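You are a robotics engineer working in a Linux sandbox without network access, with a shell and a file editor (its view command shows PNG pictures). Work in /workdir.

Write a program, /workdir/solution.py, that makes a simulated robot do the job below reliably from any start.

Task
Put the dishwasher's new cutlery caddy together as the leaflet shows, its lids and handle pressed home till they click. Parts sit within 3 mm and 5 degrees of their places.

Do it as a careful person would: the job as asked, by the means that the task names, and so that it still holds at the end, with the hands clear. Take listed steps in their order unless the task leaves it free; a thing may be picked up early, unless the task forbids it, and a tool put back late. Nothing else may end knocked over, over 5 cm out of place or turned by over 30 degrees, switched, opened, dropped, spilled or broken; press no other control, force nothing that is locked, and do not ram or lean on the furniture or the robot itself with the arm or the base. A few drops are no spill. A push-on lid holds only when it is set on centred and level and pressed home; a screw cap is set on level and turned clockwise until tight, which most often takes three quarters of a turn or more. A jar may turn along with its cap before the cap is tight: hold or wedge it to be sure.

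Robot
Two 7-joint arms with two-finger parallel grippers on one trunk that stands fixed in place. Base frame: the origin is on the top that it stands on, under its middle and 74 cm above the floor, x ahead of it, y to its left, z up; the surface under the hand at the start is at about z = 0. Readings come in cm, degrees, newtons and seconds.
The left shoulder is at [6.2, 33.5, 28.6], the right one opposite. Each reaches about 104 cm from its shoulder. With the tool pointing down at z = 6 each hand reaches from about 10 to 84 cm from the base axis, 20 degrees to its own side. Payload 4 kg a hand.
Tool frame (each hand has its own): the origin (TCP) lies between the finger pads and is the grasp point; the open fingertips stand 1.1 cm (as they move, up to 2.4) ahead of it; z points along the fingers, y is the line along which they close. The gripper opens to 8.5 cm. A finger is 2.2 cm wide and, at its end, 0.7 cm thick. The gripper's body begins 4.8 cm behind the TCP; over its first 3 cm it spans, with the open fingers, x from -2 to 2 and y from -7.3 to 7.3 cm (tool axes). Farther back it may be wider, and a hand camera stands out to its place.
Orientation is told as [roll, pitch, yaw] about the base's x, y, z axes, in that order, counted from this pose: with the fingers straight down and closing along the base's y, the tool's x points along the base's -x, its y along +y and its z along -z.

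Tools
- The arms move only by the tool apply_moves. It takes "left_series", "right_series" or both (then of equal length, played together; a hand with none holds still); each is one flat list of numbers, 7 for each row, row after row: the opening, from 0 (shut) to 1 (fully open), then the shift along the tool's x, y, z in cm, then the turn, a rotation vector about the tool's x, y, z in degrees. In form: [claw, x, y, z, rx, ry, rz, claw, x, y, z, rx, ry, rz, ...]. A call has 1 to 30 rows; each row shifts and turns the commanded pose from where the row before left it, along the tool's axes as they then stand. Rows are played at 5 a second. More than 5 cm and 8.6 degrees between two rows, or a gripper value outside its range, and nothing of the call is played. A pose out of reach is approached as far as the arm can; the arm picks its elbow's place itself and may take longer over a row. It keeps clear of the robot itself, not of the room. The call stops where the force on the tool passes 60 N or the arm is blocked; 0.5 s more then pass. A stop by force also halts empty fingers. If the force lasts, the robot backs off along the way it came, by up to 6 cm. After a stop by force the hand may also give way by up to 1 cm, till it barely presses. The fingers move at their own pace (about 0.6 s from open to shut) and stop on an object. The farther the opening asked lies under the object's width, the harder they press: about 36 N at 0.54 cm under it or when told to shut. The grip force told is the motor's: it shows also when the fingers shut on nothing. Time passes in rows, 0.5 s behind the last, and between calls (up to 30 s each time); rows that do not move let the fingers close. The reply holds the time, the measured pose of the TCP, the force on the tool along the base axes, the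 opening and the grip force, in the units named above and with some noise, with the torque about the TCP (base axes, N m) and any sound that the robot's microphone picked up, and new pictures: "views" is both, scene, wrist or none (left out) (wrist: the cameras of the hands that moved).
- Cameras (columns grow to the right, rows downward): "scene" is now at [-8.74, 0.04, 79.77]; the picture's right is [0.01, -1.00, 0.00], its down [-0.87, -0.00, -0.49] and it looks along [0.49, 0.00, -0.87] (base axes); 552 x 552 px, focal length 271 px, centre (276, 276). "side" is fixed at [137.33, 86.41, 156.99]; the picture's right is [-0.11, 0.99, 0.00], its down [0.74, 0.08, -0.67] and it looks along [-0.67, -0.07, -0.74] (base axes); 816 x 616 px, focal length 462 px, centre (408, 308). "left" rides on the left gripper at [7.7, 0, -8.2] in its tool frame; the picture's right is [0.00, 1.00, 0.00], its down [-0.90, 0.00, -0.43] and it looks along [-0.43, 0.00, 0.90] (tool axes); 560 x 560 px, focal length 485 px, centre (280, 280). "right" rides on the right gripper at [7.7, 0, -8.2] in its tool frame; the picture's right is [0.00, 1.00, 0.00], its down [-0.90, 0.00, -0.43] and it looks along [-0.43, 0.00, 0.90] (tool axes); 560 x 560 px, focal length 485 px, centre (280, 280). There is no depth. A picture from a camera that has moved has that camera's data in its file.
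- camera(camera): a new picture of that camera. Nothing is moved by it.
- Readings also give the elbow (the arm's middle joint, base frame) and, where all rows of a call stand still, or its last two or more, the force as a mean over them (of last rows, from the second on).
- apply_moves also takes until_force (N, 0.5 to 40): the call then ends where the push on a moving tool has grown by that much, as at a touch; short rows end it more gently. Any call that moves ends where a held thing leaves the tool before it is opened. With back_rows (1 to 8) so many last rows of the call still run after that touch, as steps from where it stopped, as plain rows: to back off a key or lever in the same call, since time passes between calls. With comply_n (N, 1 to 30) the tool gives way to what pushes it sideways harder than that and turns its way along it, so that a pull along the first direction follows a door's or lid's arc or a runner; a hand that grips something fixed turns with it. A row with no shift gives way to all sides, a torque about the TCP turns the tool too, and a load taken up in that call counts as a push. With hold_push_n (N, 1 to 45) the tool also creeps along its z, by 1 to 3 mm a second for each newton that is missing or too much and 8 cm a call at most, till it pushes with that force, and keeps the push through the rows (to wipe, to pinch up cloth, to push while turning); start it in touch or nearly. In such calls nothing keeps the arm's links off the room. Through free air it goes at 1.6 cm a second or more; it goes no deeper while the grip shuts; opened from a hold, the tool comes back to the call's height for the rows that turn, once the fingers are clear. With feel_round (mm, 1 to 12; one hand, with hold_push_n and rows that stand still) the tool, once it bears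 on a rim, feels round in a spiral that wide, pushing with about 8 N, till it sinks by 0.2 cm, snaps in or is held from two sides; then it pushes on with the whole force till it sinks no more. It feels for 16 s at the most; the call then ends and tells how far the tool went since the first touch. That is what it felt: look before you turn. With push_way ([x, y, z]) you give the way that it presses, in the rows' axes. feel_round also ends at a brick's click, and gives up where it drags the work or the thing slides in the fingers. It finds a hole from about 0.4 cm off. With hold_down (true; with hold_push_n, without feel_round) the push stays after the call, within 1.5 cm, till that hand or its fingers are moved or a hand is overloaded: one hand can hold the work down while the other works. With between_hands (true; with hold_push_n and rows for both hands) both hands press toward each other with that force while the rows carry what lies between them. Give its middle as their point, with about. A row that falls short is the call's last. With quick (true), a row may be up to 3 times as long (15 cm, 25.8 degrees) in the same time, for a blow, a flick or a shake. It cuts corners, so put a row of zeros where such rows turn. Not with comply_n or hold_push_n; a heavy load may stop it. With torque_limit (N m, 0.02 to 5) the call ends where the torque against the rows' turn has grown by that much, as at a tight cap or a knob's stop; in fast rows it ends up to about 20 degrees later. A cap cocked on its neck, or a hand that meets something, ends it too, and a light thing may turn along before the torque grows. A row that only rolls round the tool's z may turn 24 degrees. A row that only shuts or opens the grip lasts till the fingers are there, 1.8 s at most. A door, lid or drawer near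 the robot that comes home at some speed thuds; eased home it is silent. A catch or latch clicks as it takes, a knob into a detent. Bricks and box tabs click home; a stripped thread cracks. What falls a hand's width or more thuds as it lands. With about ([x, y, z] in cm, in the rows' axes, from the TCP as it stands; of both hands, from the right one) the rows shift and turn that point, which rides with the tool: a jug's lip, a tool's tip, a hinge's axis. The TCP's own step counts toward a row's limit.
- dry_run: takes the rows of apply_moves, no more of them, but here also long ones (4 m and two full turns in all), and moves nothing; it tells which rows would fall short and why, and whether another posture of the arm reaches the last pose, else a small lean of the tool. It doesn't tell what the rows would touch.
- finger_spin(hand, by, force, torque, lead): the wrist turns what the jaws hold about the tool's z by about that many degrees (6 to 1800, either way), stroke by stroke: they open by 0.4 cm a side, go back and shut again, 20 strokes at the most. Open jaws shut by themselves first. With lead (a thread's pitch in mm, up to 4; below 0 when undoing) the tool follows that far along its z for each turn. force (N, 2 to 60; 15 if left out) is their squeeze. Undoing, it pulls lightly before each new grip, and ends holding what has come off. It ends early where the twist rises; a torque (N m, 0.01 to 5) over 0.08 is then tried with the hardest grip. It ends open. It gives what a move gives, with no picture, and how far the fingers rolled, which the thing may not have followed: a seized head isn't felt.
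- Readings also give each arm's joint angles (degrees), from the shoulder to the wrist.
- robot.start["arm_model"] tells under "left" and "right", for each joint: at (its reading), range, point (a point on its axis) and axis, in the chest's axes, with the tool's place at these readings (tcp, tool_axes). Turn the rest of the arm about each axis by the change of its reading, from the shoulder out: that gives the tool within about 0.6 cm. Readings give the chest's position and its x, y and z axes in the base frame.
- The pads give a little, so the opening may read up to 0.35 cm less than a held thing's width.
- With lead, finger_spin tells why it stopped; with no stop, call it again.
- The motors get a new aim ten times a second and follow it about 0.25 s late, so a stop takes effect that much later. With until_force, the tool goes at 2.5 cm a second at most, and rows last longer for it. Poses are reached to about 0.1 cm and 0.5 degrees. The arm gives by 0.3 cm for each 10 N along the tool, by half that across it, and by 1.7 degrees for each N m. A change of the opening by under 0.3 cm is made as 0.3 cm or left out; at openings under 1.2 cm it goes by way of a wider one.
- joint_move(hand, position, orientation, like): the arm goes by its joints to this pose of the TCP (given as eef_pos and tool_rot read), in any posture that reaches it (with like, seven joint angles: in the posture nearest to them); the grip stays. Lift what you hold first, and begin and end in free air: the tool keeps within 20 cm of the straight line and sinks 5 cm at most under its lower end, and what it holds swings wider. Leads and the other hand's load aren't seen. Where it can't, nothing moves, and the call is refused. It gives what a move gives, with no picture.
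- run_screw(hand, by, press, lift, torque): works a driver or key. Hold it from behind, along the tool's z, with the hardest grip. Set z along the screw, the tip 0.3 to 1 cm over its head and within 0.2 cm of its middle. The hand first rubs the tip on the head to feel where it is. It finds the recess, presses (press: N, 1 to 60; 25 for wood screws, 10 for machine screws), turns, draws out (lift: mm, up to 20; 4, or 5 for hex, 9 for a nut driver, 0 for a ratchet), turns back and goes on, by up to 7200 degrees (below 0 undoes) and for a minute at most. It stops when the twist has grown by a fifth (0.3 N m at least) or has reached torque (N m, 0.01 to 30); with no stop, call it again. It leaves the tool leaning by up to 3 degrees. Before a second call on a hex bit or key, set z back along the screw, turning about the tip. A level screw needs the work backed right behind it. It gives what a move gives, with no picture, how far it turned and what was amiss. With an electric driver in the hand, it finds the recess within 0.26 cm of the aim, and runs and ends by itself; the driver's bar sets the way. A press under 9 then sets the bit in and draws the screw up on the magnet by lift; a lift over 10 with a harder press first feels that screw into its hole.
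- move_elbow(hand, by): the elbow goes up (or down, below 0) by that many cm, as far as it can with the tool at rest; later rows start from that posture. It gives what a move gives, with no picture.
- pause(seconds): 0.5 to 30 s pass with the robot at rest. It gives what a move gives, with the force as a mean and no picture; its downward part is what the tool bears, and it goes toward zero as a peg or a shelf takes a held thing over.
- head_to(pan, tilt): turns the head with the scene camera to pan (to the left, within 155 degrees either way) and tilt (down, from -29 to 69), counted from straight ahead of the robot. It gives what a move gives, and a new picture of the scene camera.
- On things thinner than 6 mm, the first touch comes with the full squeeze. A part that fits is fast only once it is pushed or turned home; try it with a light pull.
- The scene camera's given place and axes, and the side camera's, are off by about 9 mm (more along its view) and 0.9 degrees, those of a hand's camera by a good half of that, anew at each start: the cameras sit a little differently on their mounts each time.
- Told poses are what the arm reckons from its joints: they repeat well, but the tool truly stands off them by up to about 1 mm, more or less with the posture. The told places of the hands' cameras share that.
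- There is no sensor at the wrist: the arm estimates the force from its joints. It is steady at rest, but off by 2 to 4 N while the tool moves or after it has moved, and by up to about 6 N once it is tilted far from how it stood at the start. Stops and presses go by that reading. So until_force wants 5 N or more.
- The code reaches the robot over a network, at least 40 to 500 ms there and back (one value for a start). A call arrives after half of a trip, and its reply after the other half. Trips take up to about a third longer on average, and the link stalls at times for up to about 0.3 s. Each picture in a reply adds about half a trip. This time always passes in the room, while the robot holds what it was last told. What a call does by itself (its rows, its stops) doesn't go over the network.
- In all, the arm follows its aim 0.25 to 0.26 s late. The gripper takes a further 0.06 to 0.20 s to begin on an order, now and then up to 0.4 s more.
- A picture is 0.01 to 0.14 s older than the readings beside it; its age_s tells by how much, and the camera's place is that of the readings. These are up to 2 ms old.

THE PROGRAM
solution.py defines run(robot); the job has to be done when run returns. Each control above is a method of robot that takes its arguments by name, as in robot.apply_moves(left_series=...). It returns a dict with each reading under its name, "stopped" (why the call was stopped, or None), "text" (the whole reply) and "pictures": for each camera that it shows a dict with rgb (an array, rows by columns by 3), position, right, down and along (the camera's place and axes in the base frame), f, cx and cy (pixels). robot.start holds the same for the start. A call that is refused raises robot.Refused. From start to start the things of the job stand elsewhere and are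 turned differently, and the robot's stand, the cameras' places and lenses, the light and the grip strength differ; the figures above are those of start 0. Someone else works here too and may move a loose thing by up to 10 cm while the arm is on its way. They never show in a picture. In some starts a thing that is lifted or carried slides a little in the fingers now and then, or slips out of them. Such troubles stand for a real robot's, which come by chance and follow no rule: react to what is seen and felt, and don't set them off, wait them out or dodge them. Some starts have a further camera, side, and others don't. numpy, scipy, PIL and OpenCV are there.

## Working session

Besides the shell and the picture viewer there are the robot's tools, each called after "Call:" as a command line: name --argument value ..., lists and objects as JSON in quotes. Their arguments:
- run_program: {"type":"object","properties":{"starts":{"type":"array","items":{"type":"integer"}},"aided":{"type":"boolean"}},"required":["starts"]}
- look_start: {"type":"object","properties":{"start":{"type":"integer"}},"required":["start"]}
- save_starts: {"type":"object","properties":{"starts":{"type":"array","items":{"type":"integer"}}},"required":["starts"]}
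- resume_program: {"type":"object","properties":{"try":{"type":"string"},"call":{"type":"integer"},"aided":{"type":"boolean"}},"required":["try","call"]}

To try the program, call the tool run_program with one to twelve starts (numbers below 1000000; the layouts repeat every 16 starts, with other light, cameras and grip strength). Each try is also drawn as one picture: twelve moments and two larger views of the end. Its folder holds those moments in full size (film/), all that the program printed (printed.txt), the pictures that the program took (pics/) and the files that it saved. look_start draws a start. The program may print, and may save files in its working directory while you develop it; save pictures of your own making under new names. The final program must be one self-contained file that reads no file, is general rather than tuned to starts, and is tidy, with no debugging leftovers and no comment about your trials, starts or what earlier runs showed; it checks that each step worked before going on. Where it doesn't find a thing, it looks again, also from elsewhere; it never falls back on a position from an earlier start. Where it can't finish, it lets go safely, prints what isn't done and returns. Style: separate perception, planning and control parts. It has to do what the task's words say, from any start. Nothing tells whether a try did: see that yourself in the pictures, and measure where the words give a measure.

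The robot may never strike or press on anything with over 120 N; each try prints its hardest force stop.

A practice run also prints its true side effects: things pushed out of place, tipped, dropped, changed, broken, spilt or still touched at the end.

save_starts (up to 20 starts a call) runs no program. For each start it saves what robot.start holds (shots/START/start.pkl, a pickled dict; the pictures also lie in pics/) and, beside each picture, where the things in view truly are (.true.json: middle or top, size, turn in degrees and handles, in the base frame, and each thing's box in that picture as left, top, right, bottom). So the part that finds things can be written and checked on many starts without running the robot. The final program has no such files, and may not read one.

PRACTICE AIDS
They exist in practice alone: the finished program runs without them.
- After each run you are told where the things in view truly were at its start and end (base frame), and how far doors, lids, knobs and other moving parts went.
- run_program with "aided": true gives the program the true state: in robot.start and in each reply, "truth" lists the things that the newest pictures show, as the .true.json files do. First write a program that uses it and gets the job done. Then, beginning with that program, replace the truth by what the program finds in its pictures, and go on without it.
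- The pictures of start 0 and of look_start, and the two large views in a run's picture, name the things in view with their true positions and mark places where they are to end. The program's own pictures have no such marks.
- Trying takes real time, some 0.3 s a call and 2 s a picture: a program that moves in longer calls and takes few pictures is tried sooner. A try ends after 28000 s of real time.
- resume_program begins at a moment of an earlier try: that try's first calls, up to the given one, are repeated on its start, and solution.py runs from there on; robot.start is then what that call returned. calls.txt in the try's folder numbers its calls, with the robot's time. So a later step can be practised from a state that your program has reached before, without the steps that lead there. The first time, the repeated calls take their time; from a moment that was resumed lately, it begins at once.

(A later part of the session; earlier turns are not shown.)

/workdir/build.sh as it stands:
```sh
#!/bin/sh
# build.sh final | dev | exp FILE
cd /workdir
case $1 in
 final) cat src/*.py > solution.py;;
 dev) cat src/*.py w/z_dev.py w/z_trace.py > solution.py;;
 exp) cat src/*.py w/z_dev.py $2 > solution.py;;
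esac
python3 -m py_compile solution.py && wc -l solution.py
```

```bash
cd /workdir; cat w/z_dev.py w/z_trace.py w/stress.sh w/cases.py w/st.py w/t8.py w/ev.py w/rs.sh w/mkx.sh w/sub.py
```

```text
# ================= development only =================
import pickle as _pickle, time as _time
np.set_printoptions(precision=2, suppress=True, linewidth=200)
def vec(T): return np.r_[T[:3,3],Rotation.from_matrix(T[:3,:3]).as_rotvec(degrees=True)]
def fmt(v,n=2): return '['+' '.join(f'{x:.{n}f}' for x in np.ravel(v))+']'
class Recorder:
    def __init__(s, robot):
        s._r=robot; s.start=robot.start; s.Refused=robot.Refused; s.log=[]; s.n=0; s.last=robot.start; s._keep('start',{},robot.start); s.truth=robot.start.get('truth')
        s.seen={}
    def _keep(s,name,kw,r):
        q=dict(r); q['pictures']={c:{k:v for k,v in p.items() if k!='rgb'} for c,p in (r.get('pictures') or {}).items()}
        s.log.append((name,kw,q))
    def __getattr__(s,name):
        f=getattr(s._r,name)
        def call(**kw):
            s.n+=1
            try: r=f(**kw)
            except s.Refused as e:
                s.log.append((name,kw,{'refused':str(e)})); print('   !! refused',s.n,name,e); raise
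            s._keep(name,kw,r); s.last=r
            if r.get('truth'): s.truth=r['truth']
            extra={k:v for k,v in r.items() if not k.startswith(('left_','right_','chest','head','pict','stopped')) and k not in('t','text','truth') and 'joints allow' not in k}
            if name!='dry_run' and (extra or (r.get('stopped') and 'as much as was asked' not in r['stopped'])): print('   !!',s.n,r.get('t'),r.get('stopped'),extra)
            return r
        return call
    def save(s): _pickle.dump(s.log,open('log.pkl','wb'))
REC=None
def true_of(name,p):
    c=[t for t in (REC.truth or []) if name.split()[0] in t['name'] and name.split()[-1] in t['name']]
    return min(c,key=lambda t:np.linalg.norm(np.array(t['centre'][:2])-p[:2])) if c else None
def show(h,tag,name=None):
    s=f'   #{REC.n} t={REC.last.get("t")} {tag} {h.side[0]} {fmt(h.pose[:3,3])} rot{REC.last.get(h.side+"_tool_rot")} F{REC.last.get(h.side+"_force")} o={h.opening}'
    t=name and true_of(name,h.pose[:3,3])
    if t: s+=f' | true {t["centre"]} yaw {t["yaw"]} tilt {t["tilt"]} rel {fmt(place(inverse(h.pose),t["centre"]))}'
    print(s)
if 'run' in globals(): _run=run
def run(robot):
    global REC
    import sys, traceback
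    REC=Recorder(robot); t0=_time.time(); out=sys.stdout; sys.stdout=open('trace.txt','w',buffering=1)
    try: (experiment if 'experiment' in globals() else _run)(REC)
    except BaseException as e: traceback.print_exc(file=sys.stdout); print('EXC',repr(e),file=out)
    finally: sys.stdout=out; REC.save(); print('calls',REC.n,'real',round(_time.time()-t0),'cpu',round(_time.process_time()))
import sys as _sys
def _wrap(owner,name,after,before=None):
    f=getattr(owner,name) if owner else globals()[name]
    def g(*a,**k):
        if before: before(*a,**k)
        r=f(*a,**k)
        if after: after(r,*a,**k)
        return r
    setattr(owner,name,g) if owner else globals().__setitem__(name,g)
def _nm(h): return h.load.shape.name if h.load else None
def _tr(name,p):
    t=true_of(name,p); return f'true {t["centre"]} yaw {t["yaw"]} tilt {t["tilt"]}' if t else 'true ?'
def _mid(shape,pose):
    c=corners_of(shape.solids); return place(pose,(c.min(0)+c.max(0))/2)
def _ps(shape,pose): m=_mid(shape,pose); return f'mid{fmt(m)} h{heading(pose):.0f} t{tilt(pose):.0f} | '+_tr(shape.name,m)
def _gs(g): return f'grasp{fmt(g.pose[:3,3],1)} z{fmt(g.pose[:3,2],1)} w{g.width:.1f} d{g.depth:.1f} sk{g.skew} {"FINAL" if g.final else ""}'
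def _fit(r,shape,views,guess,*a,**k):
    c=_sys._getframe(2).f_code.co_name
    if c not in ('refine','<listcomp>','<genexpr>','best','<lambda>','settle'): print(f'      #{REC.n} fit[{c}] {shape.name} {r.support:.2f}/{r.points} d{fmt(vec(inverse(guess)@r.pose))} at{fmt(r.pose[:3,3])}')
_wrap(None,'fit_pose',_fit)
def _ref(r,shape,view,rough,*a,**k):
    if _sys._getframe(2).f_code.co_name not in ('search','<listcomp>') or r.support>.68: print(f'      #{REC.n} refine {shape.name} {r.support:.2f}/{r.points} at{fmt(r.pose[:3,3])} h{heading(r.pose):.1f} t{tilt(r.pose):.1f}')
_wrap(None,'refine',_ref)
_wrap(None,'locate',lambda r,s,v,g,*a: print(f'   >> #{REC.n} locate[{_sys._getframe(2).f_code.co_name}] {r.support:.2f}/{r.points} {_ps(s,r.pose)}'))
_wrap(None,'held_lid',lambda r,s,v,e,c: print(f'      #{REC.n} held {s.name} {r.support:.2f}/{r.points} d{fmt(vec(inverse(e)@r.pose))}'))
_wrap(None,'calibrate_camera',lambda r,*a: print('   mount',fmt(vec(r[0])),'shell',fmt(vec(r[1])),'misfit %.2f'%r[2],len(a[0])))
_wrap(Hand,'push',lambda r,h,d,force=6,*a,**k: show(h,f'push({fmt(d)},{force:g}) {"HIT" if r else "free"}',_nm(h)))
_wrap(Hand,'lift',lambda r,h,d,**k: d>2 and show(h,f'lift({d:.1f})',_nm(h)))
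_wrap(Hand,'untwist',lambda r,h: print('   untwist',h.side,h.joints))
_wrap(Hand,'set_opening',lambda r,h,d: show(h,f'opening({d:.1f})',_nm(h)))
_wrap(Hand,'centre',lambda r,h,g,p: show(h,f'centre err{fmt((place(h.pose,p)-place(g,p))[:2])} rot{fmt(turn_between(g,h.pose),1)}',_nm(h)))
_wrap(Fitter,'hover',lambda r,s,h,*a: (show(h,'hover',_nm(h)),print('      grip',fmt(vec(h.load.pose@frame(turn=(180,0,0)))),h.joints,'goal',fmt(r[:3,3]))))
_wrap(Fitter,'tamp',lambda r,*a: r or print('   >> not flush'))
_wrap(Picker,'take',lambda r,s,h,p,g,v: (not p.upright) and print(f'   >> #{REC.n} taken o={h.opening} {_ps(p.shape,p.pose)}'),lambda s,h,p,g,v: print(f'   {"  " if p.upright else ">>"} #{REC.n} take {h.side} {_gs(g)} at{fmt((p.pose@g.entry)[:3,3],0)} dir{fmt((p.pose@g.entry)[:3,2],1)}'))
_wrap(Picker,'check_grip',lambda r,s,h: print('   >> grip checked',_gs(h.grasp)))
_wrap(Scout,'hunt',lambda r,s,l: print('   >> hunted #',REC.n,'upright' if r.upright else 'fallen',_ps(r.shape,r.pose)))
_wrap(Scout,'survey',lambda r,s,*a: print('   survey #',REC.n,[(p.shape.name[:3],fmt(p.pose[:3,3],0)) for p in s.bench.loose]))
_pp=lambda p:p and (p.shape.name,p.pose,p.upright)
def _state(s,*a):
    _pickle.dump(dict(call=REC.n+globals().get('CALL0',0),mounts=[h.mount for h in s.arms.hands],claws=[h.claw for h in s.arms.hands],aims=[h.aim for h in s.arms.hands],loads=[(_pp(h.load),h.grasp and {k:v for k,v in h.grasp.__dict__.items() if k not in('entry','approach')}) for h in s.arms.hands],out=[h.side for h in s.arms.out],shell=s.bench.shell.pose,back=s.bench.back,fixtures=[(b.pose,b.half) for b in s.bench.fixtures],loose=[_pp(p) for p in s.bench.loose],fitted=[_pp(p) for p in s.bench.fitted],astray=_pp(s.astray),home=s.home),open(f'state{REC.n}.pkl','wb'))
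_wrap(Assembly,'step',None,lambda s,shape,seat: print('==',shape.name,fmt(seat[:3,3]),'#',REC.n,'t',REC.last.get('t'),'real',round(_time.time()-_T0)))
_T0=_time.time()
_wrap(Assembly,'work',None,lambda s,*a:(_state(s),print('   -- work #',REC.n)))
_wrap(Assembly,'review',None,lambda s,*a:(_state(s),print('   -- review #',REC.n)))
_wrap(Assembly,'finish',None,lambda s:print('== FINISH',len(s.bench.fitted),'of',len(STEPS)))
def restore(robot,state):
    st=_pickle.loads(state); a=Assembly(robot); S={s.name:s for s in LOOKS}; P=lambda p:p and Part(S[p[0]],*p[1:])
    for h,m,c,aim,(l,g) in zip(a.arms.hands,st['mounts'],st['claws'],st['aims'],st['loads']): h.mount=m; h.claw=c; h.aim=aim; h.load=P(l); h.grasp=g and Grasp(**g)
    a.arms.out=[h for h in a.arms.hands if h.side in st['out']]
    a.bench.shell=Part(SHELL,st['shell']); a.bench.back=st['back']; a.bench.fixtures=[Box(*b) for b in st['fixtures']]
    a.bench.loose=[P(p) for p in st['loose']]; a.bench.fitted=[P(p) for p in st['fitted']]; a.astray=P(st['astray']); a.home=st['home']
    if a.astray: a.astray=next((p for p in a.bench.loose if distance(p.pose,a.astray.pose)<1e-6),a.astray)
    globals()['CALL0']=st['call']
    return a
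def carry_on(a,steps=1,review=True):
    for i in range(steps):
        if len(a.bench.fitted)==len(STEPS): break
        shape,seat=STEPS[len(a.bench.fitted)]
        if i: a.step(shape,seat); continue
        again=lambda: a.review(shape,seat) or a.work(shape,seat)
        print('==',shape.name,fmt(seat[:3,3]),'# 0 t 0')
        a.persist(again if review else lambda:a.work(shape,seat),again); a.bench.fitted.append(Part(shape,seat))
    a.finish()
#!/bin/sh
# stress.sh 'dict(cross=.5,...)' '(0,12)'
cd /workdir; (cat w/z_trace.py; echo "RATE=$1; ROWS=${2:-(0,12)}"; cat w/z_stress.py) > w/x_tmp.py; ./build.sh exp w/x_tmp.py
exec(open('/workdir/w/st.py').read())
def cases(pat='021'):
    out=[]
    for f in sorted(glob.glob(f'/workdir/runs/{pat}*/case*.pkl'),key=lambda f:(f.split('/')[-2],int(f.split('case')[-1][:-4]))):
        run=f.split('/')[-2]; n=int(f.split('case')[-1][:-4]); c=pickle.load(open(f,'rb'))
        L,hands,b,st=state(run,n); lost=st['astray']; name=lost.shape.name
        ts=[t for t in c['truth'] if name.split()[0] in t['name'] and name.split()[-1] in t['name']]
        known=[p.pose[:2,3] for p in b.loose if p.shape is lost.shape]+[(b.shell.pose@p.pose)[:2,3] for p in b.fitted if p.shape is lost.shape]
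        t=max(ts,key=lambda t:min([np.linalg.norm(np.array(t['centre'][:2])-k) for k in known]+[50])+ (abs(t['tilt'])>5)*10)
        out.append(dict(id=f"{run.split('start')[1]}:{name[:4]}",views=[mkview(L[k][2],mount=st['M']) for k in c['calls']],bench=b,lost=lost,true=t,hands=hands,st=st))
    return out
def mid(shape,pose):
    c=corners_of(shape.solids); return place(pose,(c.min(0)+c.max(0))/2)
exec(open('/workdir/w/dev.py').read())
class FH:
    def __init__(s,side,start):
        s.side=side; m=start['arm_model'][side]; s.shoulder=np.add(start['chest position'],m['point'][1])
def state(run,call=None):
    d=glob.glob(f'/workdir/runs/{run}*')[0]; L=load(run)
    fs=sorted(glob.glob(d+'/state*.pkl'),key=lambda f:int(f.split('state')[-1][:-4]))
    st=pickle.load(open(fs[-1] if call is None else d+f'/state{call}.pkl','rb'))
    hands=[FH(s,L[0][2]) for s in('left','right')]; b=Bench([h.shoulder for h in hands]); S={s.name:s for s in LOOKS}; P=lambda p:p and Part(S[p[0]],*p[1:])
    for h,(l,g) in zip(hands,st['loads']): h.load=P(l); h.grasp=g and Grasp(**g)
    b.shell=Part(SHELL,st['shell']); b.back=st['back']; b.fixtures=[Box(*x) for x in st['fixtures']]; b.loose=[P(p) for p in st['loose']]; b.fitted=[P(p) for p in st['fitted']]
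    st['astray']=P(st['astray']); st['M']=dict(zip(('left','right'),st['mounts']))
    return L,hands,b,st
exec(open('/workdir/w/cases.py').read())
cv2.setNumThreads(1)
from multiprocessing import Pool
CS=[c for c in cases() if (c['true']['tilt']>5 or c['id'] in('2:hand','5:cros')) and c['id']!='7:oran' and (len(sys.argv)<3 or any(a in c['id'] for a in sys.argv[2:]))]
VS=eval(sys.argv[1])
def job(i):
    c=CS[i]; s=c['lost'].shape; scr=[b.grown(.1) for b in c['bench'].boxes()]; o=f"{c['id']:7s}t{c['true']['tilt']:<4}"; t0=time.time(); res=[]
    for k in VS:
        r=locate(s,[c['views'][k]],c['lost'].pose,[0.8,5.5,10.3],scr); res.append(r.pose)
        o+=f" | {r.support:.2f}/{r.points:<4} e{np.linalg.norm(mid(s,r.pose)-c['true']['centre']):4.1f} t{tilt(r.pose):3.0f}"
    return o+' %ds'%(time.time()-t0),c['id'],res
R={}
with Pool(2) as p:
    for o,i,res in p.imap(job,range(len(CS))): print(o,flush=True); R[i]=res
pickle.dump(R,open('/workdir/w/t8.pkl','wb'))
import sys,re,glob
# events of traces: only steps with troubles; -v adds the >> lines
V="-v" in sys.argv; W=int(([a[2:] for a in sys.argv if a.startswith('-w')]+[150])[0])
for run in [a for a in sys.argv[1:] if a[0]!='-']:
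  for d in sorted(glob.glob(f'/workdir/runs/{run}*')):
    T=open(d+'/trace.txt').read().split('\n'); steps=[[]]
    for l in T:
        if l.startswith('=='): steps.append([])
        steps[-1].append(l)
    print('##',d.split('/')[-1],*[l[3:] for l in T if 'FINISH' in l][:1],*[l for l in T if re.match(r'\S*Error',l)])
    for s in steps:
        if any(l.startswith('Trouble') for l in s):
            print(' ',s[0][3:].split(' t ')[0]); last=None; n=''
            for l in s[1:]:
                m=re.search(r'# ?(\d+)',l); n=m.group(1) if m else n
                if l.startswith('Trouble'): l=f'T#{n} '+re.sub(r'^the \w+ (divider|lid) |^the handle ','',l[9:])
                elif not ('>>' in l and (V or 'hunted' in l) or ('!!' in l and 'as much as was asked' not in l and "'snap'" not in l and V)): continue
                l=re.sub(r' +',' ',l.replace('>>','')).strip()[:W]
                if l!=last: print('    ',l)
                last=l
#!/bin/sh
# rs.sh RUNDIRPREFIX CALL [steps] [review True/False]: experiment that carries on from a saved state
cd /workdir; f=$(ls runs/$1*/state$2.pkl); echo "def experiment(robot): carry_on(restore(robot,STATE),${3:-1},${4:-True})" > w/x_r.py; w/mkx.sh w/x_r.py $f; python3 -c "import pickle;print('resume call',pickle.load(open('$f','rb'))['call'])"
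#!/bin/sh
# mkx.sh EXPFILE [STATEFILE] : builds an experiment with tracing and an embedded state
cd /workdir; cat w/z_trace.py > w/x_tmp.py
[ -n "$2" ] && python3 -c "print('STATE=',repr(open('$2','rb').read()))" >> w/x_tmp.py
cat $1 >> w/x_tmp.py; ./build.sh exp w/x_tmp.py
def sub(f,a,b,n=1):
    f='/workdir/src/'+f if '/' not in f else f
    s=open(f).read(); assert a in s,(f,a); open(f,'w').write(s.replace(a,b) if n==0 else s.replace(a,b,n))
def cut(f,a,b,new):
    f='/workdir/src/'+f if '/' not in f else f
    s=open(f).read(); i=s.index(a); j=s.index(b,i) if b else len(s); open(f,'w').write(s[:i]+new+s[j:])
A,B,C,P,K,S,J='a_geometry.py','b_models.py','c_perception.py','e_planning.py','f_control.py','g_scout.py','h_job.py'
```

```bash
cd /workdir; cat w/dev.py; ls w; ls runs; du -sh runs; df -h . | tail -1; grep ^DROP runs/022*/trace.txt; tail -c 3500 solution.py
```

```text
import glob,pickle,json,sys,time,os
import numpy as np, cv2
from PIL import Image
np.set_printoptions(precision=3,suppress=True,linewidth=170)
exec(compile(''.join(open(f).read() for f in sorted(glob.glob('/workdir/src/*.py'))),'/workdir/w/all.py','exec')); open('/workdir/w/all.py','w').write(''.join(open(f).read() for f in sorted(glob.glob('/workdir/src/*.py'))))
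def toolpose(r,h):
    T=frame(r[h+'_eef_pos']); T[:3,:3]=Rotation.from_euler('xyz',r[h+'_tool_rot'],degrees=True).as_matrix()@np.diag([-1.,1,-1]); return T
def vec(T): return np.r_[T[:3,3],Rotation.from_matrix(T[:3,:3]).as_rotvec(degrees=True)]
def fmt(v,n=2): return '['+' '.join(f'{x:.{n}f}' for x in np.ravel(v))+']'
class Lazy(dict):
    def __missing__(s,k):
        if k=='rgb': return np.array(Image.open(s['file']).convert('RGB'))
        raise KeyError(k)
def load(run):
    """list of (name,kw,reply); pictures get their file"""
    run=glob.glob(f'/workdir/runs/{run}*')[0]; L=pickle.load(open(run+'/log.pkl','rb')); F={}
    for f in sorted(glob.glob(run+'/pics/*.png'),key=lambda f:int(os.path.basename(f).split('_')[0])): F.setdefault(f[:-4].split('_')[-1],[]).append(f)
    for n,k,r in L[::-1]:
        for c in list(r.get('pictures',{})):
            if F.get(c): r['pictures'][c]=Lazy(r['pictures'][c],file=F[c].pop())
    return L
def mkview(r,h=None,mount=np.eye(4)):
    h=h or [c for c in r['pictures'] if c in('left','right')][0]
    if isinstance(mount,dict): mount=mount[h]
    q=r['pictures'][h]; p=dict(q,rgb=q['rgb']); R=np.column_stack([p['right'],p['down'],p['along']])@CAMERA_IN_TOOL[:3,:3].T
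    p['position']=np.array(r[h+'_eef_pos'])+R@CAMERA_IN_TOOL[:3,3]
    T=toolpose(r,h); return View(p,mount,[b.grown(.15).moved(T) for b in finger_boxes(r[h+'_opening'])])
def draw(view,items,screens=(),zoom=None,size=500,label=''):
    im=view.rgb.astype(np.uint8)[...,::-1]
    al=[visible_outline(view,s,p,screens) for s,p in items]
    px=np.vstack([a[1] for a in al]) if al else np.zeros((0,2))
    H=im.shape[0]
    if zoom is None and len(px): lo,hi=px.min(0),px.max(0); c=(lo+hi)/2; w=max((hi-lo).max()*1.15,60)
    elif zoom is None or zoom=='all': c=np.array(im.shape[1::-1])/2; w=im.shape[1]
    else: c=np.array(zoom[:2]); w=zoom[2]
    k=size/w*(-1 if H==560 else 1); M=np.array([[k,0,size/2-k*c[0]],[0,k,size/2-k*c[1]]])
    o=cv2.warpAffine(np.ascontiguousarray(im),M,(size,size),flags=cv2.INTER_CUBIC)
    for (s,p),(pts,pix,n) in zip(items,al):
        off,cl=find_edges(view,s.colour,pix,n,2.5)
        for q,e,c_ in zip(pix,off,cl):
            q=q@M[:,:2].T+M[:,2]; cv2.circle(o,tuple(np.round(q*16).astype(int)),16,(0,255,0) if abs(e)<1 and c_>.4 else (255,0,255),-1,cv2.LINE_AA,4)
    cv2.putText(o,label,(3,14),0,0.45,(0,255,255),1)
    return o
def sheet(ims,cols,out='/workdir/w/a.png'):
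    ims=list(ims)
    while len(ims)%cols: ims.append(np.zeros_like(ims[0]))
    cv2.imwrite(out,np.vstack([np.hstack(ims[i:i+cols]) for i in range(0,len(ims),cols)]))
def profile_edges(view,colour,pose,a,b,side,thr=.25):
    """edges along the line a->b (part frame), averaged over +-side"""
    a,b,side=map(lambda x:np.array(x,float),(a,b,side)); n=int(np.linalg.norm(b-a)/.004); t=np.linspace(0,1,n)
    P=a+t[None,:,None]*(b-a)+np.linspace(-1,1,9)[:,None,None]*side
    pr=view.sample(view.channel(colour),view.pixels(place(pose,P))).mean(0); g=ndimage.gaussian_filter1d(pr,6,order=1)
    k=[i for i in range(1,n-1) if abs(g[i])>thr*abs(g).max() and abs(g[i])>=abs(g[i-1]) and abs(g[i])>abs(g[i+1])]
    ax=np.argmax(abs(b-a)); return ' '.join(f"{(a+t[i]*(b-a))[ax]:.3f}{'^' if g[i]>0 else 'v'}" for i in k)
def rectview(view,pose,eu,ev,ur,vr,size=500,gam=1,grid=.5):
    k=size/(ur[1]-ur[0]); u,v=np.meshgrid(ur[0]+np.arange(size)/k,vr[1]-np.arange(int((vr[1]-vr[0])*k))/k)
    q=view.pixels(place(pose,u[...,None]*np.array(eu)+v[...,None]*np.array(ev))).astype(np.float32)
    im=cv2.remap(view.rgb,q[...,0],q[...,1],cv2.INTER_CUBIC).clip(0,255); im=(255*(im/255)**gam).astype(np.uint8)[...,::-1].copy(); ov=im.copy()
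    for a in np.arange(np.ceil(ur[0]/grid)*grid,ur[1],grid):
        x=int(round((a-ur[0])*k)); cv2.line(ov,(x,0),(x,9999),(0,255,255),1); [cv2.putText(i,f'{a:g}',(x+2,12),0,.35,(255,255,0),1) for i in (im,ov)]
    for a in np.arange(np.ceil(vr[0]/grid)*grid,vr[1],grid):
        y=int(round((vr[1]-a)*k)); cv2.line(ov,(0,y),(9999,y),(0,255,255),1); [cv2.putText(i,f'{a:g}',(2,y-2),0,.35,(255,255,0),1) for i in (im,ov)]
    return cv2.addWeighted(im,.75,ov,.25,0)
a.png
all.py
b.png
cases.py
crop.py
dev.py
e1.py
ev.py
fit0.py
l1.py
lib0.py
lib1.py
logm.py
m1.py
m2.py
m3.py
mkx.sh
mont.py
mounts1.pkl
rect.py
rs.sh
src_ctx3
src_ctx4
st.py
stress.sh
sub.py
sum.py
t1.py
t2.py
t3.py
t4.py
t5.py
t6.py
t7.py
t8.pkl
t8.py
tr.sh
x_a.py
x_b.py
x_c.py
x_tmp.py
z_dev.py
z_stress.py
z_trace.py
002_start0
003_start0
004_start0
005_start0
006_start1
007_start1
008_start1
009_start3
009_start4
010_start0
010_start11
010_start13
010_start14
010_start15
010_start2
010_start3
010_start4
010_start5
010_start6
010_start8
010_start9
011_start1
012_start0
012_start1
012_start2
012_start4
012_start5
012_start7
013_start0
014_start4
015_start0
016_start16
016_start18
016_start20
016_start21
017_start17
017_start19
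017_start22
017_start23
017_start24
017_start25
017_start26
017_start27
017_start28
017_start29
017_start30
017_start31
018_start25
019_start25
020_start19
020_start28
021_start0
021_start1
021_start2
021_start3
021_start4
021_start5
021_start6
021_start7
021_start8
021_start9
022_start10
022_start11
022_start12
022_start13
022_start14
022_start15
022_start16
1.5G	runs
/dev/vda        252G  3.0G   79G   4% /
runs/022_start10/trace.txt:DROP long divider A 23 25 [[52, 54, 56, 58, 60], [62, 64, 66, 68, 70]] true [35.7, -10.0, 4.6] yaw 92.0 tilt 90
runs/022_start10/trace.txt:DROP handle A 8 27 [[85, 87, 89, 91, 93], [95, 97, 99, 101, 103]] true [52.0, -15.6, 4.7] yaw -90.0 tilt 147
runs/022_start10/trace.txt:DROP blue lid A 3 13 [[119, 121, 123, 125, 127], [129, 131, 133, 135, 137]] true [36.6, 14.1, 2.0] yaw 11.0 tilt 0
runs/022_start10/trace.txt:DROP orange lid A 15 22 [[168, 170, 172, 174, 176], [178, 180, 182, 184, 186]] true [36.3, -1.7, 3.6] yaw 3.0 tilt 146
runs/022_start11/trace.txt:DROP cross divider C 6 11 [[121, 123, 125, 127, 129], [132, 134, 136, 138, 140]] true [33.7, -28.0, 3.0] yaw 94.0 tilt 111
runs/022_start11/trace.txt:DROP blue lid C 7 9 [[167, 169, 171, 173, 175], [177, 179, 181, 183, 185]] true [35.0, -3.1, 11.4] yaw -88.0 tilt 0
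runs/022_start11/trace.txt:DROP orange lid C 5 7 [[206, 208, 210, 212, 214], [216, 218, 220, 222, 224]] true [19.5, -0.1, 1.9] yaw -131.0 tilt 152
runs/022_start11/trace.txt:DROP handle C 23 27 [[241, 243, 245, 247, 249], [251, 253, 255, 257, 259]] true [37.1, -11.8, 6.6] yaw 73.0 tilt 0
runs/022_start12/trace.txt:DROP long divider A 4 10 [[54, 56, 58, 60, 62], [64, 66, 68, 70, 72]] true [39.7, -19.7, 10.7] yaw -90.0 tilt 32
runs/022_start12/trace.txt:DROP handle A 5 10 [[87, 89, 91, 93, 95], [97, 99, 101, 103, 105]] true [43.5, -15.2, 5.9] yaw -89.0 tilt 0
runs/022_start12/trace.txt:DROP blue lid A 3 7 [[124, 126, 128, 130, 132], [134, 136, 138, 140, 142]] true [35.8, 15.8, 2.0] yaw -85.0 tilt 0
runs/022_start12/trace.txt:DROP orange lid A 5 9 [[157, 159, 161, 163, 165], [167, 169, 171, 173, 175]] true [26.2, 5.4, 2.0] yaw 62.0 tilt 0
runs/022_start13/trace.txt:DROP cross divider B 5 8 [[74, 76, 78, 80, 82], [84, 86, 88, 90, 92]] true [34.5, -15.6, 10.5] yaw 0.0 tilt 90
runs/022_start13/trace.txt:DROP blue lid B 3 8 [[109, 111, 113, 115, 117], [119, 121, 123, 125, 127]] true [34.8, 12.9, 2.0] yaw -103.0 tilt 0
runs/022_start14/trace.txt:DROP cross divider C 6 12 [[123, 125, 127, 129, 131], [133, 135, 137, 139, 141]] true [34.5, -15.4, 3.0] yaw -87.0 tilt 65
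runs/022_start14/trace.txt:DROP blue lid C 4 7 [[158, 160, 162, 164, 166], [168, 170, 172, 174, 176]] true [33.0, 20.9, 2.0] yaw 127.0 tilt 0
runs/022_start14/trace.txt:DROP orange lid C 8 12 [[194, 196, 198, 200, 202], [204, 206, 208, 210, 212]] true [32.2, -4.3, 11.4] yaw -61.0 tilt 14
runs/022_start14/trace.txt:DROP handle C 7 10 [[229, 231, 233, 235, 237], [239, 241, 243, 245, 247]] true [38.0, 2.7, 6.6] yaw -90.0 tilt 0
runs/022_start15/trace.txt:DROP cross divider B 4 8 [[74, 77, 79, 81, 83], [85, 87, 89, 91, 93]] true [15.0, -16.2, 2.0] yaw 112.0 tilt 75
runs/022_start15/trace.txt:DROP blue lid B 6 10 [[111, 113, 115, 117, 119], [121, 123, 125, 127, 129]] true [38.9, 17.0, 1.9] yaw -76.0 tilt 152
runs/022_start15/trace.txt:DROP handle B 5 10 [[146, 148, 150, 152, 154], [156, 158, 160, 162, 164]] true [43.4, -12.8, 5.9] yaw -91.0 tilt 0
runs/022_start16/trace.txt:DROP long divider A 8 10 [[55, 57, 59, 61, 63], [65, 67, 69, 71, 73]] true [36.2, -0.1, 4.7] yaw -87.0 tilt 90
runs/022_start16/trace.txt:DROP handle A 4 10 [[90, 92, 94, 96, 98], [100, 102, 104, 106, 108]] true [47.0, -18.6, 3.1] yaw -90.0 tilt 72
runs/022_start16/trace.txt:DROP blue lid A 5 9 [[125, 127, 129, 131, 133], [135, 137, 139, 141, 143]] true [45.1, 23.8, 2.0] yaw 70.0 tilt 0
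runs/022_start16/trace.txt:DROP orange lid A 3 6 [[157, 159, 161, 163, 165], [167, 169, 171, 173, 175]] true [22.0, 9.2, 2.0] yaw -76.0 tilt 0
view',None,lambda s,*a:(_state(s),print('   -- review #',REC.n)))
_wrap(Assembly,'finish',None,lambda s:print('== FINISH',len(s.bench.fitted),'of',len(STEPS)))
def restore(robot,state):
    st=_pickle.loads(state); a=Assembly(robot); S={s.name:s for s in LOOKS}; P=lambda p:p and Part(S[p[0]],*p[1:])
    for h,m,c,aim,(l,g) in zip(a.arms.hands,st['mounts'],st['claws'],st['aims'],st['loads']): h.mount=m; h.claw=c; h.aim=aim; h.load=P(l); h.grasp=g and Grasp(**g)
    a.arms.out=[h for h in a.arms.hands if h.side in st['out']]
    a.bench.shell=Part(SHELL,st['shell']); a.bench.back=st['back']; a.bench.fixtures=[Box(*b) for b in st['fixtures']]
    a.bench.loose=[P(p) for p in st['loose']]; a.bench.fitted=[P(p) for p in st['fitted']]; a.astray=P(st['astray']); a.home=st['home']
    if a.astray: a.astray=next((p for p in a.bench.loose if distance(p.pose,a.astray.pose)<1e-6),a.astray)
    globals()['CALL0']=st['call']
    return a
def carry_on(a,steps=1,review=True):
    for i in range(steps):
        if len(a.bench.fitted)==len(STEPS): break
        shape,seat=STEPS[len(a.bench.fitted)]
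        if i: a.step(shape,seat); continue
        again=lambda: a.review(shape,seat) or a.work(shape,seat)
        print('==',shape.name,fmt(seat[:3,3]),'# 0 t 0')
        a.persist(again if review else lambda:a.work(shape,seat),again); a.bench.fitted.append(Part(shape,seat))
    a.finish()
_rng=np.random.default_rng()
def sweep(a,hand):
    out=[REC.n]; start=hand.aim
    for dx,dy in ((0,4),(4,0),(-1,-2.6),(-2.6,-1)):
        try: a.arms.travel(hand,[shifted(start,*(start@CAMERA_IN_TOOL)[:3,:2]@(dx,dy))],look=True); out.append(REC.n)
        except Unreachable: pass
    return out
def drop(a,shape,seat,late,tag):
    b=a.bench
    for _ in range(2):
        try: h=a.picker.fetch(shape,b.shell.pose@seat); break
        except Astray as e: b.forget(e.part); a.clear(); a.scout.hunt(e.part)
    target,_=placing(h.shoulder,b.shell.pose@seat,h.load.pose); over=shifted(target,z=shape.height-seat[2,3]+3)@h.grasp.pose
    rows=h._rows(a.arms.way(h,over),4.9)[:28]
    k=len(rows)-int(_rng.integers(2,5)) if late else int(_rng.integers(3,max(4,len(rows)-3)))
    ser=[]; load=h.load; h.load=None
    for i,row in enumerate(rows[:k+2]):
        ser+=[(h.grasp.width+.9)/8.5 if i>=k-1 else 0,*map(float,row)]; h.aim=h.aim@frame(row[:3],row[3:])
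    h._read(h.robot.apply_moves(**{h.side+'_series':ser})); a.astray=load.moved(h.pose)
    a.clear(); a.scout.view_caddy(h); sets=[]
    for _,hand,v in a.scout.views([a.astray.pose[:2,3]],(from_above(), from_above(90, -5)),44): sets.append(sweep(a,hand))
    _state(a); print('DROP',shape.name,tag,k,len(rows),sets,_tr(shape.name,a.astray.pose[:3,3]))
    _pickle.dump(dict(calls=sum(sets,[]),sets=sets,truth=[t for t in REC.truth]),open(f'case{REC.n}.pkl','wb'))
def experiment(robot):
    a=Assembly(robot); a.prepare(); b=a.bench
    import os; n=int(_rng.integers(0,3)); kind='ABC'[n]
    if kind=='A':
        drop(a,*STEPS[0],_rng.random()<.6,'A'); drop(a,*STEPS[10],False,'A'); drop(a,*STEPS[5],False,'A'); drop(a,*STEPS[9],False,'A')
    if kind=='B':
        n=int(_rng.integers(1,3))
        for s in STEPS[:n]: a.step(*s)
        drop(a,*STEPS[n],True,'B'); drop(a,*STEPS[5],False,'B'); drop(a,*STEPS[10],False,'B')
    if kind=='C':
        for s in STEPS[:3]: a.step(*s)
        drop(a,*STEPS[3],False,'C'); drop(a,*STEPS[int(_rng.integers(4,8))],True,'C'); drop(a,*STEPS[int(_rng.integers(8,10))],True,'C'); drop(a,*STEPS[10],True,'C')
```

```bash
cd /workdir; tail -25 runs/022_start13/trace.txt | cut -c1-200; ./build.sh dev
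```

```text
   #100 t=218.7 centre err[-0.05 0.01] rot[-0.1 -0.2 -0.0] l [33.99 14.33 4.27] rot[0.0, -0.5, 164.6] F[0.1, 0.2, -0.4] o=2.01
   #101 t=219.8 opening(0.0) l [33.99 14.33 4.27] rot[0.0, -0.5, 164.6] F[0.1, 0.2, -0.4] o=0.48
   #102 t=221.0 lift(4.0) l [33.99 14.35 8.24] rot[0.0, -0.5, 164.6] F[-0.9, 1.8, -1.5] o=0.48 | true [34.1, 14.3, 6.0] yaw -105.0 tilt 0 rel [0.14 0.02 2.24]
   !! 104 223.4 None {'heard': 'thud'}
   #105 t=225.9 lift(8.1) l [37.91 2.05 26.03] rot[-0.2, -0.3, 173.7] F[-0.3, -1.0, -0.9] o=0.0
      #107 refine shell 0.90/414 at[35.91 -10.02 10.23] h-0.1 t0.0
DROP blue lid B 3 8 [[109, 111, 113, 115, 117], [119, 121, 123, 125, 127]] true [34.8, 12.9, 2.0] yaw -103.0 tilt 0
      #131 refine handle 0.42/184 at[45.12 -35.88 10.98] h-91.3 t1.7
      #134 refine handle 0.79/170 at[44.91 -35.94 11.00] h-90.1 t2.0
   >> hunted # 134 upright mid[44.73 -35.93 5.90] h-90 t2 | true [45.0, -36.0, 5.9] yaw -90.0 tilt 0
   untwist right [31.8, 18.0, 18.3, 93.8, 18.8, 78.0, -113.2]
      #137 refine handle 0.31/184 at[45.35 -35.87 11.00] h-90.7 t0.6
      #140 refine handle 0.82/170 at[44.90 -35.93 10.97] h-90.0 t1.7
   >> hunted # 140 upright mid[45.05 -35.93 5.87] h-90 t2 | true [45.0, -36.0, 5.9] yaw -90.0 tilt 0
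Traceback (most recent call last):
  File "solution.py", line 1932, in run
    try: (experiment if 'experiment' in globals() else _run)(REC)
         ~~~~~~~~~~~~~~~~~~~~~~~~~~~~~~~~~~~~~~~~~~~~~~~~~~~^^^^^
  File "solution.py", line 2029, in experiment
    drop(a,*STEPS[n],True,'B'); drop(a,*STEPS[5],False,'B'); drop(a,*STEPS[10],False,'B')
                                                             ~~~~^^^^^^^^^^^^^^^^^^^^^^^^
  File "solution.py", line 2010, in drop
    target,_=placing(h.shoulder,b.shell.pose@seat,h.load.pose); over=shifted(target,z=shape.height-seat[2,3]+3)@h.grasp.pose
                     ^
UnboundLocalError: cannot access local variable 'h' where it is not associated with a value
1997 solution.py
```

Call:
run_program --starts '[19,29,31,16]' --aided true

```text
start 19: the program ran to its end; ended at 559 s after 297 calls; force stops 0; side effects: none; picture: runs/023_start19/film.png
truly, at the start (base frame, cm): long divider middle [37.8, -38.0, 5.3], turned -90.0 degrees; cross divider middle [26.5, -38.8, 5.3], turned -90.0 degrees; cross divider middle [26.5, -29.3, 5.3], turned -90.0 degrees; cross divider middle [26.5, -47.8, 5.3], turned -90.0 degrees; blue grid lid middle [32.7, 27.1, 2.0], turned -17.0 degrees; blue grid lid middle [17.1, 30.7, 1.6], turned -5.0 degrees; blue grid lid middle [42.3, 28.8, 2.0], turned 29.0 degrees; blue grid lid middle [35.4, 15.2, 2.0], turned -175.0 degrees; orange grid lid middle [20.7, -4.8, 2.0], turned 143.0 degrees; orange grid lid middle [17.6, -22.4, 1.7], turned 116.0 degrees; caddy handle middle [45.0, -36.0, 5.9], turned -90.0 degrees; caddy leaflet middle [59.5, -10.0, 13.3], turned -90.0 degrees; cutlery caddy shell middle [36.0, -10.0, 5.6], turned -90.0 degrees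; brown parts board middle [33.5, -10.0, 1.5], turned -90.0 degrees; teal t-shirt middle [31.1, -66.7, 3.2], its own corners (two of the hem, then the upper outer ends) [[31.5, -74.6, 0.1], [30.7, -67.4, 0.1], [40.9, -61.8, 0.1], [23.4, -72.2, 0.1]], the middle of its top edge [33.3, -58.3, 0.5], 21% lying open
truly, at the end (base frame, cm): long divider middle [35.9, -9.9, 5.7], turned 90.0 degrees; cross divider middle [35.9, -4.0, 5.7], turned -90.0 degrees; cross divider middle [35.9, -9.9, 5.7], turned -90.0 degrees; cross divider middle [35.9, -15.8, 5.7], turned -90.0 degrees; blue grid lid middle [38.8, -7.0, 10.9], turned -90.0 degrees; blue grid lid middle [17.1, 30.7, 1.6], turned -6.0 degrees; blue grid lid middle [33.0, -12.9, 10.9], turned 90.0 degrees; blue grid lid middle [38.8, -12.9, 10.9], turned -90.0 degrees; orange grid lid middle [20.7, -4.8, 2.0], turned 143.0 degrees; orange grid lid middle [17.6, -22.4, 1.7], turned 116.0 degrees; caddy handle middle [45.0, -36.0, 5.9], turned -90.0 degrees; teal t-shirt middle [31.1, -66.7, 3.2], its own corners (two of the hem, then the upper outer ends) [[31.5, -74.6, 0.1], [30.7, -67.4, 0.1], [40.9, -61.8, 0.1], [23.4, -72.2, 0.1]], the middle of its top edge [33.3, -58.3, 0.5], 21% lying open
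calls 297 real 699 cpu 39

start 29: the program ran to its end; ended at 584 s after 285 calls; force stops 0; side effects: none; picture: runs/023_start29/film.png
truly, at the start (base frame, cm): long divider middle [37.8, -38.0, 5.3], turned -90.0 degrees; cross divider middle [26.5, -38.8, 5.3], turned -90.0 degrees; cross divider middle [26.5, -29.3, 5.3], turned -90.0 degrees; cross divider middle [26.5, -47.8, 5.3], turned -90.0 degrees; blue grid lid middle [30.6, 31.5, 1.9], turned 167.0 degrees; blue grid lid middle [18.2, 30.0, 1.6], turned -107.0 degrees; blue grid lid middle [39.3, 26.4, 2.0], turned -166.0 degrees; blue grid lid middle [34.1, 14.3, 2.0], turned -106.0 degrees; orange grid lid middle [24.8, -6.1, 2.0], turned 87.0 degrees; orange grid lid middle [12.9, -22.0, 1.2], turned -22.0 degrees; caddy handle middle [45.0, -36.0, 5.9], turned -90.0 degrees; cutlery caddy shell middle [36.0, -10.0, 5.6], turned -90.0 degrees; caddy leaflet middle [59.5, -10.0, 13.3], turned -90.0 degrees; brown parts board middle [33.5, -10.0, 1.5], turned -90.0 degrees
truly, at the end (base frame, cm): long divider middle [35.9, -10.0, 5.7], turned 90.0 degrees; cross divider middle [36.0, -4.1, 5.7], turned -90.0 degrees; cross divider middle [35.9, -9.9, 5.7], turned -90.0 degrees; cross divider middle [35.9, -15.8, 5.7], turned -90.0 degrees; blue grid lid middle [32.9, -12.9, 10.9], turned 89.0 degrees; blue grid lid middle [33.0, -7.0, 10.9], turned -90.0 degrees; blue grid lid middle [38.8, -7.0, 10.9], turned -90.0 degrees; blue grid lid middle [38.7, -12.9, 10.9], turned -91.0 degrees; orange grid lid middle [38.7, -18.8, 10.9], turned -91.0 degrees; orange grid lid middle [33.0, -1.1, 10.9], turned -90.0 degrees; caddy handle middle [35.9, -9.9, 12.9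], turned 90.0 degrees; teal t-shirt middle [31.1, -66.7, 3.2], its own corners (two of the hem, then the upper outer ends) [[31.5, -74.6, 0.1], [30.7, -67.4, 0.1], [40.9, -61.8, 0.1], [23.4, -72.2, 0.1]], the middle of its top edge [33.3, -58.3, 0.5], 21% lying open
calls 285 real 734 cpu 35

start 31: the program ran to its end; ended at 508 s after 276 calls; force stops 0; side effects: none; picture: runs/023_start31/film.png
truly, at the start (base frame, cm): long divider middle [37.8, -28.0, 5.3], turned -90.0 degrees; cross divider middle [26.5, -28.8, 5.3], turned -90.0 degrees; cross divider middle [26.5, -19.3, 5.3], turned -90.0 degrees; cross divider middle [26.5, -37.8, 5.3], turned -90.0 degrees; blue grid lid middle [29.8, 36.7, 2.0], turned -81.0 degrees; blue grid lid middle [16.8, 41.8, 1.6], turned 121.0 degrees; blue grid lid middle [40.5, 35.6, 2.0], turned -135.0 degrees; blue grid lid middle [35.6, 22.9, 2.0], turned 39.0 degrees; orange grid lid middle [24.2, 4.4, 2.0], turned 2.0 degrees; orange grid lid middle [14.1, -14.2, 1.2], turned -72.0 degrees; caddy handle middle [45.0, -26.0, 5.9], turned -90.0 degrees; caddy leaflet middle [59.9, -1.3, 13.3], turned -91.0 degrees; cutlery caddy shell middle [36.0, 0.0, 5.6], turned -90.0 degrees; brown parts board middle [33.5, 0.0, 1.5], turned -90.0 degrees
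truly, at the end (base frame, cm): long divider middle [36.6, -1.4, 5.7], turned -92.0 degrees; cross divider middle [36.7, 4.6, 5.7], turned -92.0 degrees; cross divider middle [36.5, -1.3, 5.7], turned -92.0 degrees; cross divider middle [36.4, -7.2, 5.7], turned -92.0 degrees; blue grid lid middle [33.6, -4.2, 10.9], turned -92.0 degrees; blue grid lid middle [33.8, 1.6, 10.9], turned 88.0 degrees; blue grid lid middle [39.6, 1.5, 10.9], turned -92.0 degrees; blue grid lid middle [39.4, -4.4, 10.9], turned 88.0 degrees; orange grid lid middle [37.1, 41.5, 1.9], turned 1.0 degrees; orange grid lid middle [14.1, -14.2, 1.2], turned -72.0 degrees; caddy handle middle [45.0, -26.0, 5.9], turned -90.0 degrees; teal t-shirt middle [31.1, -56.7, 3.2], its own corners (two of the hem, then the upper outer ends) [[31.5, -64.6, 0.1], [30.7, -57.4, 0.1], [40.9, -51.8, 0.1], [23.4, -62.2, 0.1]], the middle of its top edge [33.3, -48.3, 0.5], 21% lying open
calls 276 real 685 cpu 40

start 16: the program ran to its end; ended at 592 s after 287 calls; force stops 0; side effects: none; picture: runs/023_start16/film.png
truly, at the start (base frame, cm): long divider middle [37.8, -28.0, 5.3], turned -90.0 degrees; cross divider middle [26.5, -28.8, 5.3], turned -90.0 degrees; cross divider middle [26.5, -19.3, 5.3], turned -90.0 degrees; cross divider middle [26.5, -37.8, 5.3], turned -90.0 degrees; blue grid lid middle [31.2, 39.0, 2.0], turned -116.0 degrees; blue grid lid middle [22.2, 38.3, 2.0], turned 87.0 degrees; blue grid lid middle [41.0, 34.5, 2.0], turned -90.0 degrees; blue grid lid middle [35.3, 25.0, 2.0], turned 65.0 degrees; orange grid lid middle [20.4, 9.7, 2.0], turned -73.0 degrees; orange grid lid middle [22.3, -10.5, 2.0], turned 41.0 degrees; caddy handle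 middle [45.0, -26.0, 5.9], turned -90.0 degrees; cutlery caddy shell middle [36.0, 0.0, 5.6], turned -90.0 degrees; caddy leaflet middle [59.5, 0.0, 13.3], turned -90.0 degrees; brown parts board middle [33.5, 0.0, 1.5], turned -90.0 degrees
truly, at the end (base frame, cm): long divider middle [36.0, 0.1, 5.7], turned -90.0 degrees; cross divider middle [35.9, 6.0, 5.7], turned -90.0 degrees; cross divider middle [36.0, 0.1, 5.7], turned -90.0 degrees; cross divider middle [36.0, -5.8, 5.7], turned -90.0 degrees; blue grid lid middle [33.1, -2.9, 10.9], turned -90.0 degrees; blue grid lid middle [33.0, 3.0, 10.9], turned 90.0 degrees; blue grid lid middle [38.8, 3.0, 10.9], turned -90.0 degrees; blue grid lid middle [38.9, -2.9, 10.9], turned 90.0 degrees; orange grid lid middle [33.0, 8.9, 10.9], turned -90.0 degrees; orange grid lid middle [38.9, -8.8, 10.9], turned -90.0 degrees; caddy handle middle [36.0, 0.1, 12.9], turned -90.0 degrees; teal t-shirt middle [31.1, -56.7, 3.2], its own corners (two of the hem, then the upper outer ends) [[31.5, -64.6, 0.1], [30.7, -57.4, 0.1], [40.9, -51.8, 0.1], [23.4, -62.2, 0.1]], the middle of its top edge [33.3, -48.3, 0.5], 21% lying open
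calls 287 real 738 cpu 33
```

```bash
cd /workdir; python3 w/ev.py 023 -v -w170 | cut -c1-190 | head -90
```

```text
## 023_start16 FINISH 11 of 11
## 023_start19 FINISH 7 of 11
  blue lid [-2.90 2.95 0.30] # 203
     T#203 no blue lid is in reach
     T#213 no blue lid is in reach
     T#220 no blue lid is in reach
     T#228 no blue lid is in reach
     T#236 no blue lid is in reach
     T#244 no blue lid is in reach
     T#252 no blue lid is in reach
     T#259 no blue lid is in reach
     T#266 no blue lid is in reach
     T#273 no blue lid is in reach
     T#281 no blue lid is in reach
     T#289 no blue lid is in reach
## 023_start29 FINISH 11 of 11
## 023_start31 FINISH 8 of 11
  orange lid [2.90 -8.85 0.30] # 207
     T#223 did not click
     T#225 the left arm did not get to its goal (out of reach)
     T#227 the left arm did not get to its goal (out of reach)
     T#230 the left arm did not get to its goal (out of reach)
     T#233 the left arm did not get to its goal (out of reach)
     T#236 the left arm did not get to its goal (out of reach)
     T#239 the left arm did not get to its goal (out of reach)
     T#242 the left arm did not get to its goal (out of reach)
     T#245 the left arm did not get to its goal (out of reach)
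     T#248 the left arm did not get to its goal (out of reach)
     T#251 the left arm did not get to its goal (out of reach)
     T#254 the left arm did not get to its goal (out of reach)
  FINISH 8 of 11
     T# the left arm did not get to its goal (out of reach)
  FINISH 8 of 11
     T#261 the left arm did not get to its goal (out of reach)
  FINISH 8 of 11
     T#264 the left arm did not get to its goal (out of reach)
  FINISH 8 of 11
     T#267 the left arm did not get to its goal (out of reach)
  FINISH 8 of 11
     T#270 the left arm did not get to its goal (out of reach)
  FINISH 8 of 11
     !! 273 502.9 stopped in row 4 (left hand): the held thing left the tool; the commanded pose is now the measured one {}
     T# slipped out of the fingers
```

```bash
cd /workdir; awk '/== orange lid \[2.90/,/#230/' runs/023_start31/trace.txt | cut -c1-230 | head -50; echo; awk '/== blue lid \[-2.90 2.95/,/#213/' runs/023_start19/trace.txt | cut -c1-230 | head; grep survey runs/023_start19/trace.txt
```

```text
== orange lid [2.90 -8.85 0.30] # 207 t 402.4 real 527
   -- work # 207
      #209 refine orange lid 0.98/275 at[24.13 4.45 1.63] h-88.0 t0.2
      #209 take left grasp[-0.0 -0.2 2.5] z[0.0 0.1 -1.0] w3.1 d1.3 sk0.0 FINAL at[24 4 4] dir[0.1 0.0 -1.0]
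      #210 fit[take] orange lid 0.96/534 d[0.01 0.01 0.03 0.03 0.02 -0.02] at[24.14 4.44 1.66]
      #210 fit[take] orange lid 0.96/259 d[0.00 0.00 0.01 -0.00 0.00 -0.00] at[24.14 4.44 1.67]
   #212 t=413.6 push([-0.00 -0.00 -2.30],8) free l [24.00 4.37 4.13] rot[0.0, 6.0, -177.9] F[-0.2, 0.8, 0.2] o=4.64
   #213 t=414.6 centre err[0.03 0.03] rot[-0.2 0.1 -0.1] l [23.99 4.47 4.14] rot[0.1, 6.0, -177.9] F[0.2, 0.4, -0.4] o=4.64
   #214 t=416.1 opening(0.0) l [24.00 4.46 4.17] rot[0.1, 6.0, -177.9] F[0.3, 0.1, 0.6] o=2.93
   #215 t=417.3 lift(4.0) l [24.01 4.51 8.18] rot[0.1, 6.0, -177.9] F[-0.3, 0.6, -0.2] o=2.93 | true [24.2, 4.5, 6.0] yaw 2.0 tilt 0 rel [-0.04 0.01 2.19]
      #217 held orange lid 0.77/94 d[0.03 -0.46 -0.77 -6.40 0.03 -0.18]
      #217 fit[hover] shell 0.93/118 d[0.04 -0.03 -0.03 0.00 -0.01 -0.02] at[36.02 -0.01 10.30]
   #217 t=421.7 hover l [38.88 -8.76 16.64] rot[-0.2, 6.3, 90.1] F[0.3, -0.5, -0.2] o=2.93 | true [38.9, -8.9, 14.5] yaw -90.0 tilt 1 rel [-0.10 -0.01 2.14]
      grip [-0.66 0.03 3.23 -9.84 -9.86 89.78] [27.8, 39.3, -36.9, 86.0, 23.0, 57.2, 21.1] goal [38.93 -8.82 13.90]
   #219 t=430.3 push([-0.00 -0.00 -1.96],6) free l [39.01 -8.89 14.63] rot[0.0, 12.5, 90.1] F[-0.5, 0.9, 0.0] o=2.93 | true [39.1, -9.3, 12.5] yaw -90.0 tilt 7 rel [-0.06 -0.09 2.17]
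   #220 t=431.3 centre err[-0.02 0.04] rot[0.1 -0.0 -0.1] l [38.90 -8.78 14.72] rot[0.0, 12.5, 90.1] F[-0.8, 1.0, 0.3] o=2.93 | true [39.0, -9.2, 12.6] yaw -90.0 tilt 7 rel [-0.05 -0.10 2.16]
   #221 t=433.3 push([-0.00 -0.00 -1.39],6) free l [38.89 -8.77 13.35] rot[0.0, 12.5, 90.1] F[0.0, 1.4, 0.0] o=2.93 | true [38.9, -9.2, 11.2] yaw -90.0 tilt 7 rel [-0.05 -0.01 2.19]
   #222 t=437.5 push([-0.00 -0.00 -4.00],25) HIT l [39.05 -9.03 12.75] rot[-0.1, 14.4, 89.7] F[-1.1, 4.6, 4.3] o=2.93 | true [39.1, -9.6, 10.6] yaw -91.0 tilt 22 rel [0.02 -0.05 2.22]
   #223 t=442.4 push([-0.00 -0.00 -4.00],40) HIT l [39.21 -9.87 12.56] rot[-0.4, 17.7, 89.2] F[-0.8, 5.2, 5.6] o=2.93 | true [39.2, -10.5, 10.5] yaw -91.0 tilt 27 rel [-0.03 0.02 2.15]
Trouble: the orange lid did not click
   -- review # 224
   #225 t=448.7 lift(13.9) l [39.16 -10.70 23.32] rot[-0.5, 17.6, 89.2] F[-0.6, 1.6, 0.9] o=2.93 | true [39.2, -11.4, 21.2] yaw -91.0 tilt 27 rel [0.03 -0.03 2.23]
Trouble: the left arm did not get to its goal (out of reach)
   -- review # 227
Trouble: the left arm did not get to its goal (out of reach)
   -- review # 230
Trouble: the left arm did not get to its goal (out of reach)
   -- review # 233
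Trouble: the left arm did not get to its goal (out of reach)
   -- review # 236
Trouble: the left arm did not get to its goal (out of reach)
   -- review # 239
Trouble: the left arm did not get to its goal (out of reach)
   -- review # 242
Trouble: the left arm did not get to its goal (out of reach)
   -- review # 245
Trouble: the left arm did not get to its goal (out of reach)
   -- review # 248
Trouble: the left arm did not get to its goal (out of reach)
   -- review # 251
Trouble: the left arm did not get to its goal (out of reach)
   -- review # 254
Trouble: the left arm did not get to its goal (out of reach)
Not fitted: orange lid, orange lid, handle
== FINISH 8 of 11
Trouble: the left arm did not get to its goal (out of reach)
== FINISH 8 of 11
   #261 t=483.5 lift(16.2) l [37.24 39.94 25.92] rot[-2.9, -0.3, -179.1] F[0.1, 0.0, -1.2] o=2.93 | true [37.2, 40.1, 23.7] yaw 0.0 tilt 9 rel [-0.03 -0.05 2.23]
Trouble: the left arm did not get to its goal (out of reach)
== FINISH 8 of 11

== blue lid [-2.90 2.95 0.30] # 203 t 451.6 real 590
   -- work # 203
   untwist right [-45.0, 17.4, 0.2, 86.7, 0.1, 76.2, 45.5]
Trouble: no blue lid is in reach
   -- review # 210
      #213 refine shell 0.95/365 at[36.03 -9.98 10.26] h0.1 t0.0
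   survey # 44 [('blu', '[35 15 2]'), ('blu', '[33 27 2]'), ('ora', '[21 -5 2]'), ('blu', '[42 29 2]'), ('blu', '[17 31 1]'), ('lon', '[38 -38 10]'), ('cro', '[27 -39 10]'), ('cro', '[27 -29 10]'), ('cro', '[27 -48 10]'), ('ora', '[18 -22 1]'), ('han', '[20 13 11]')]
```

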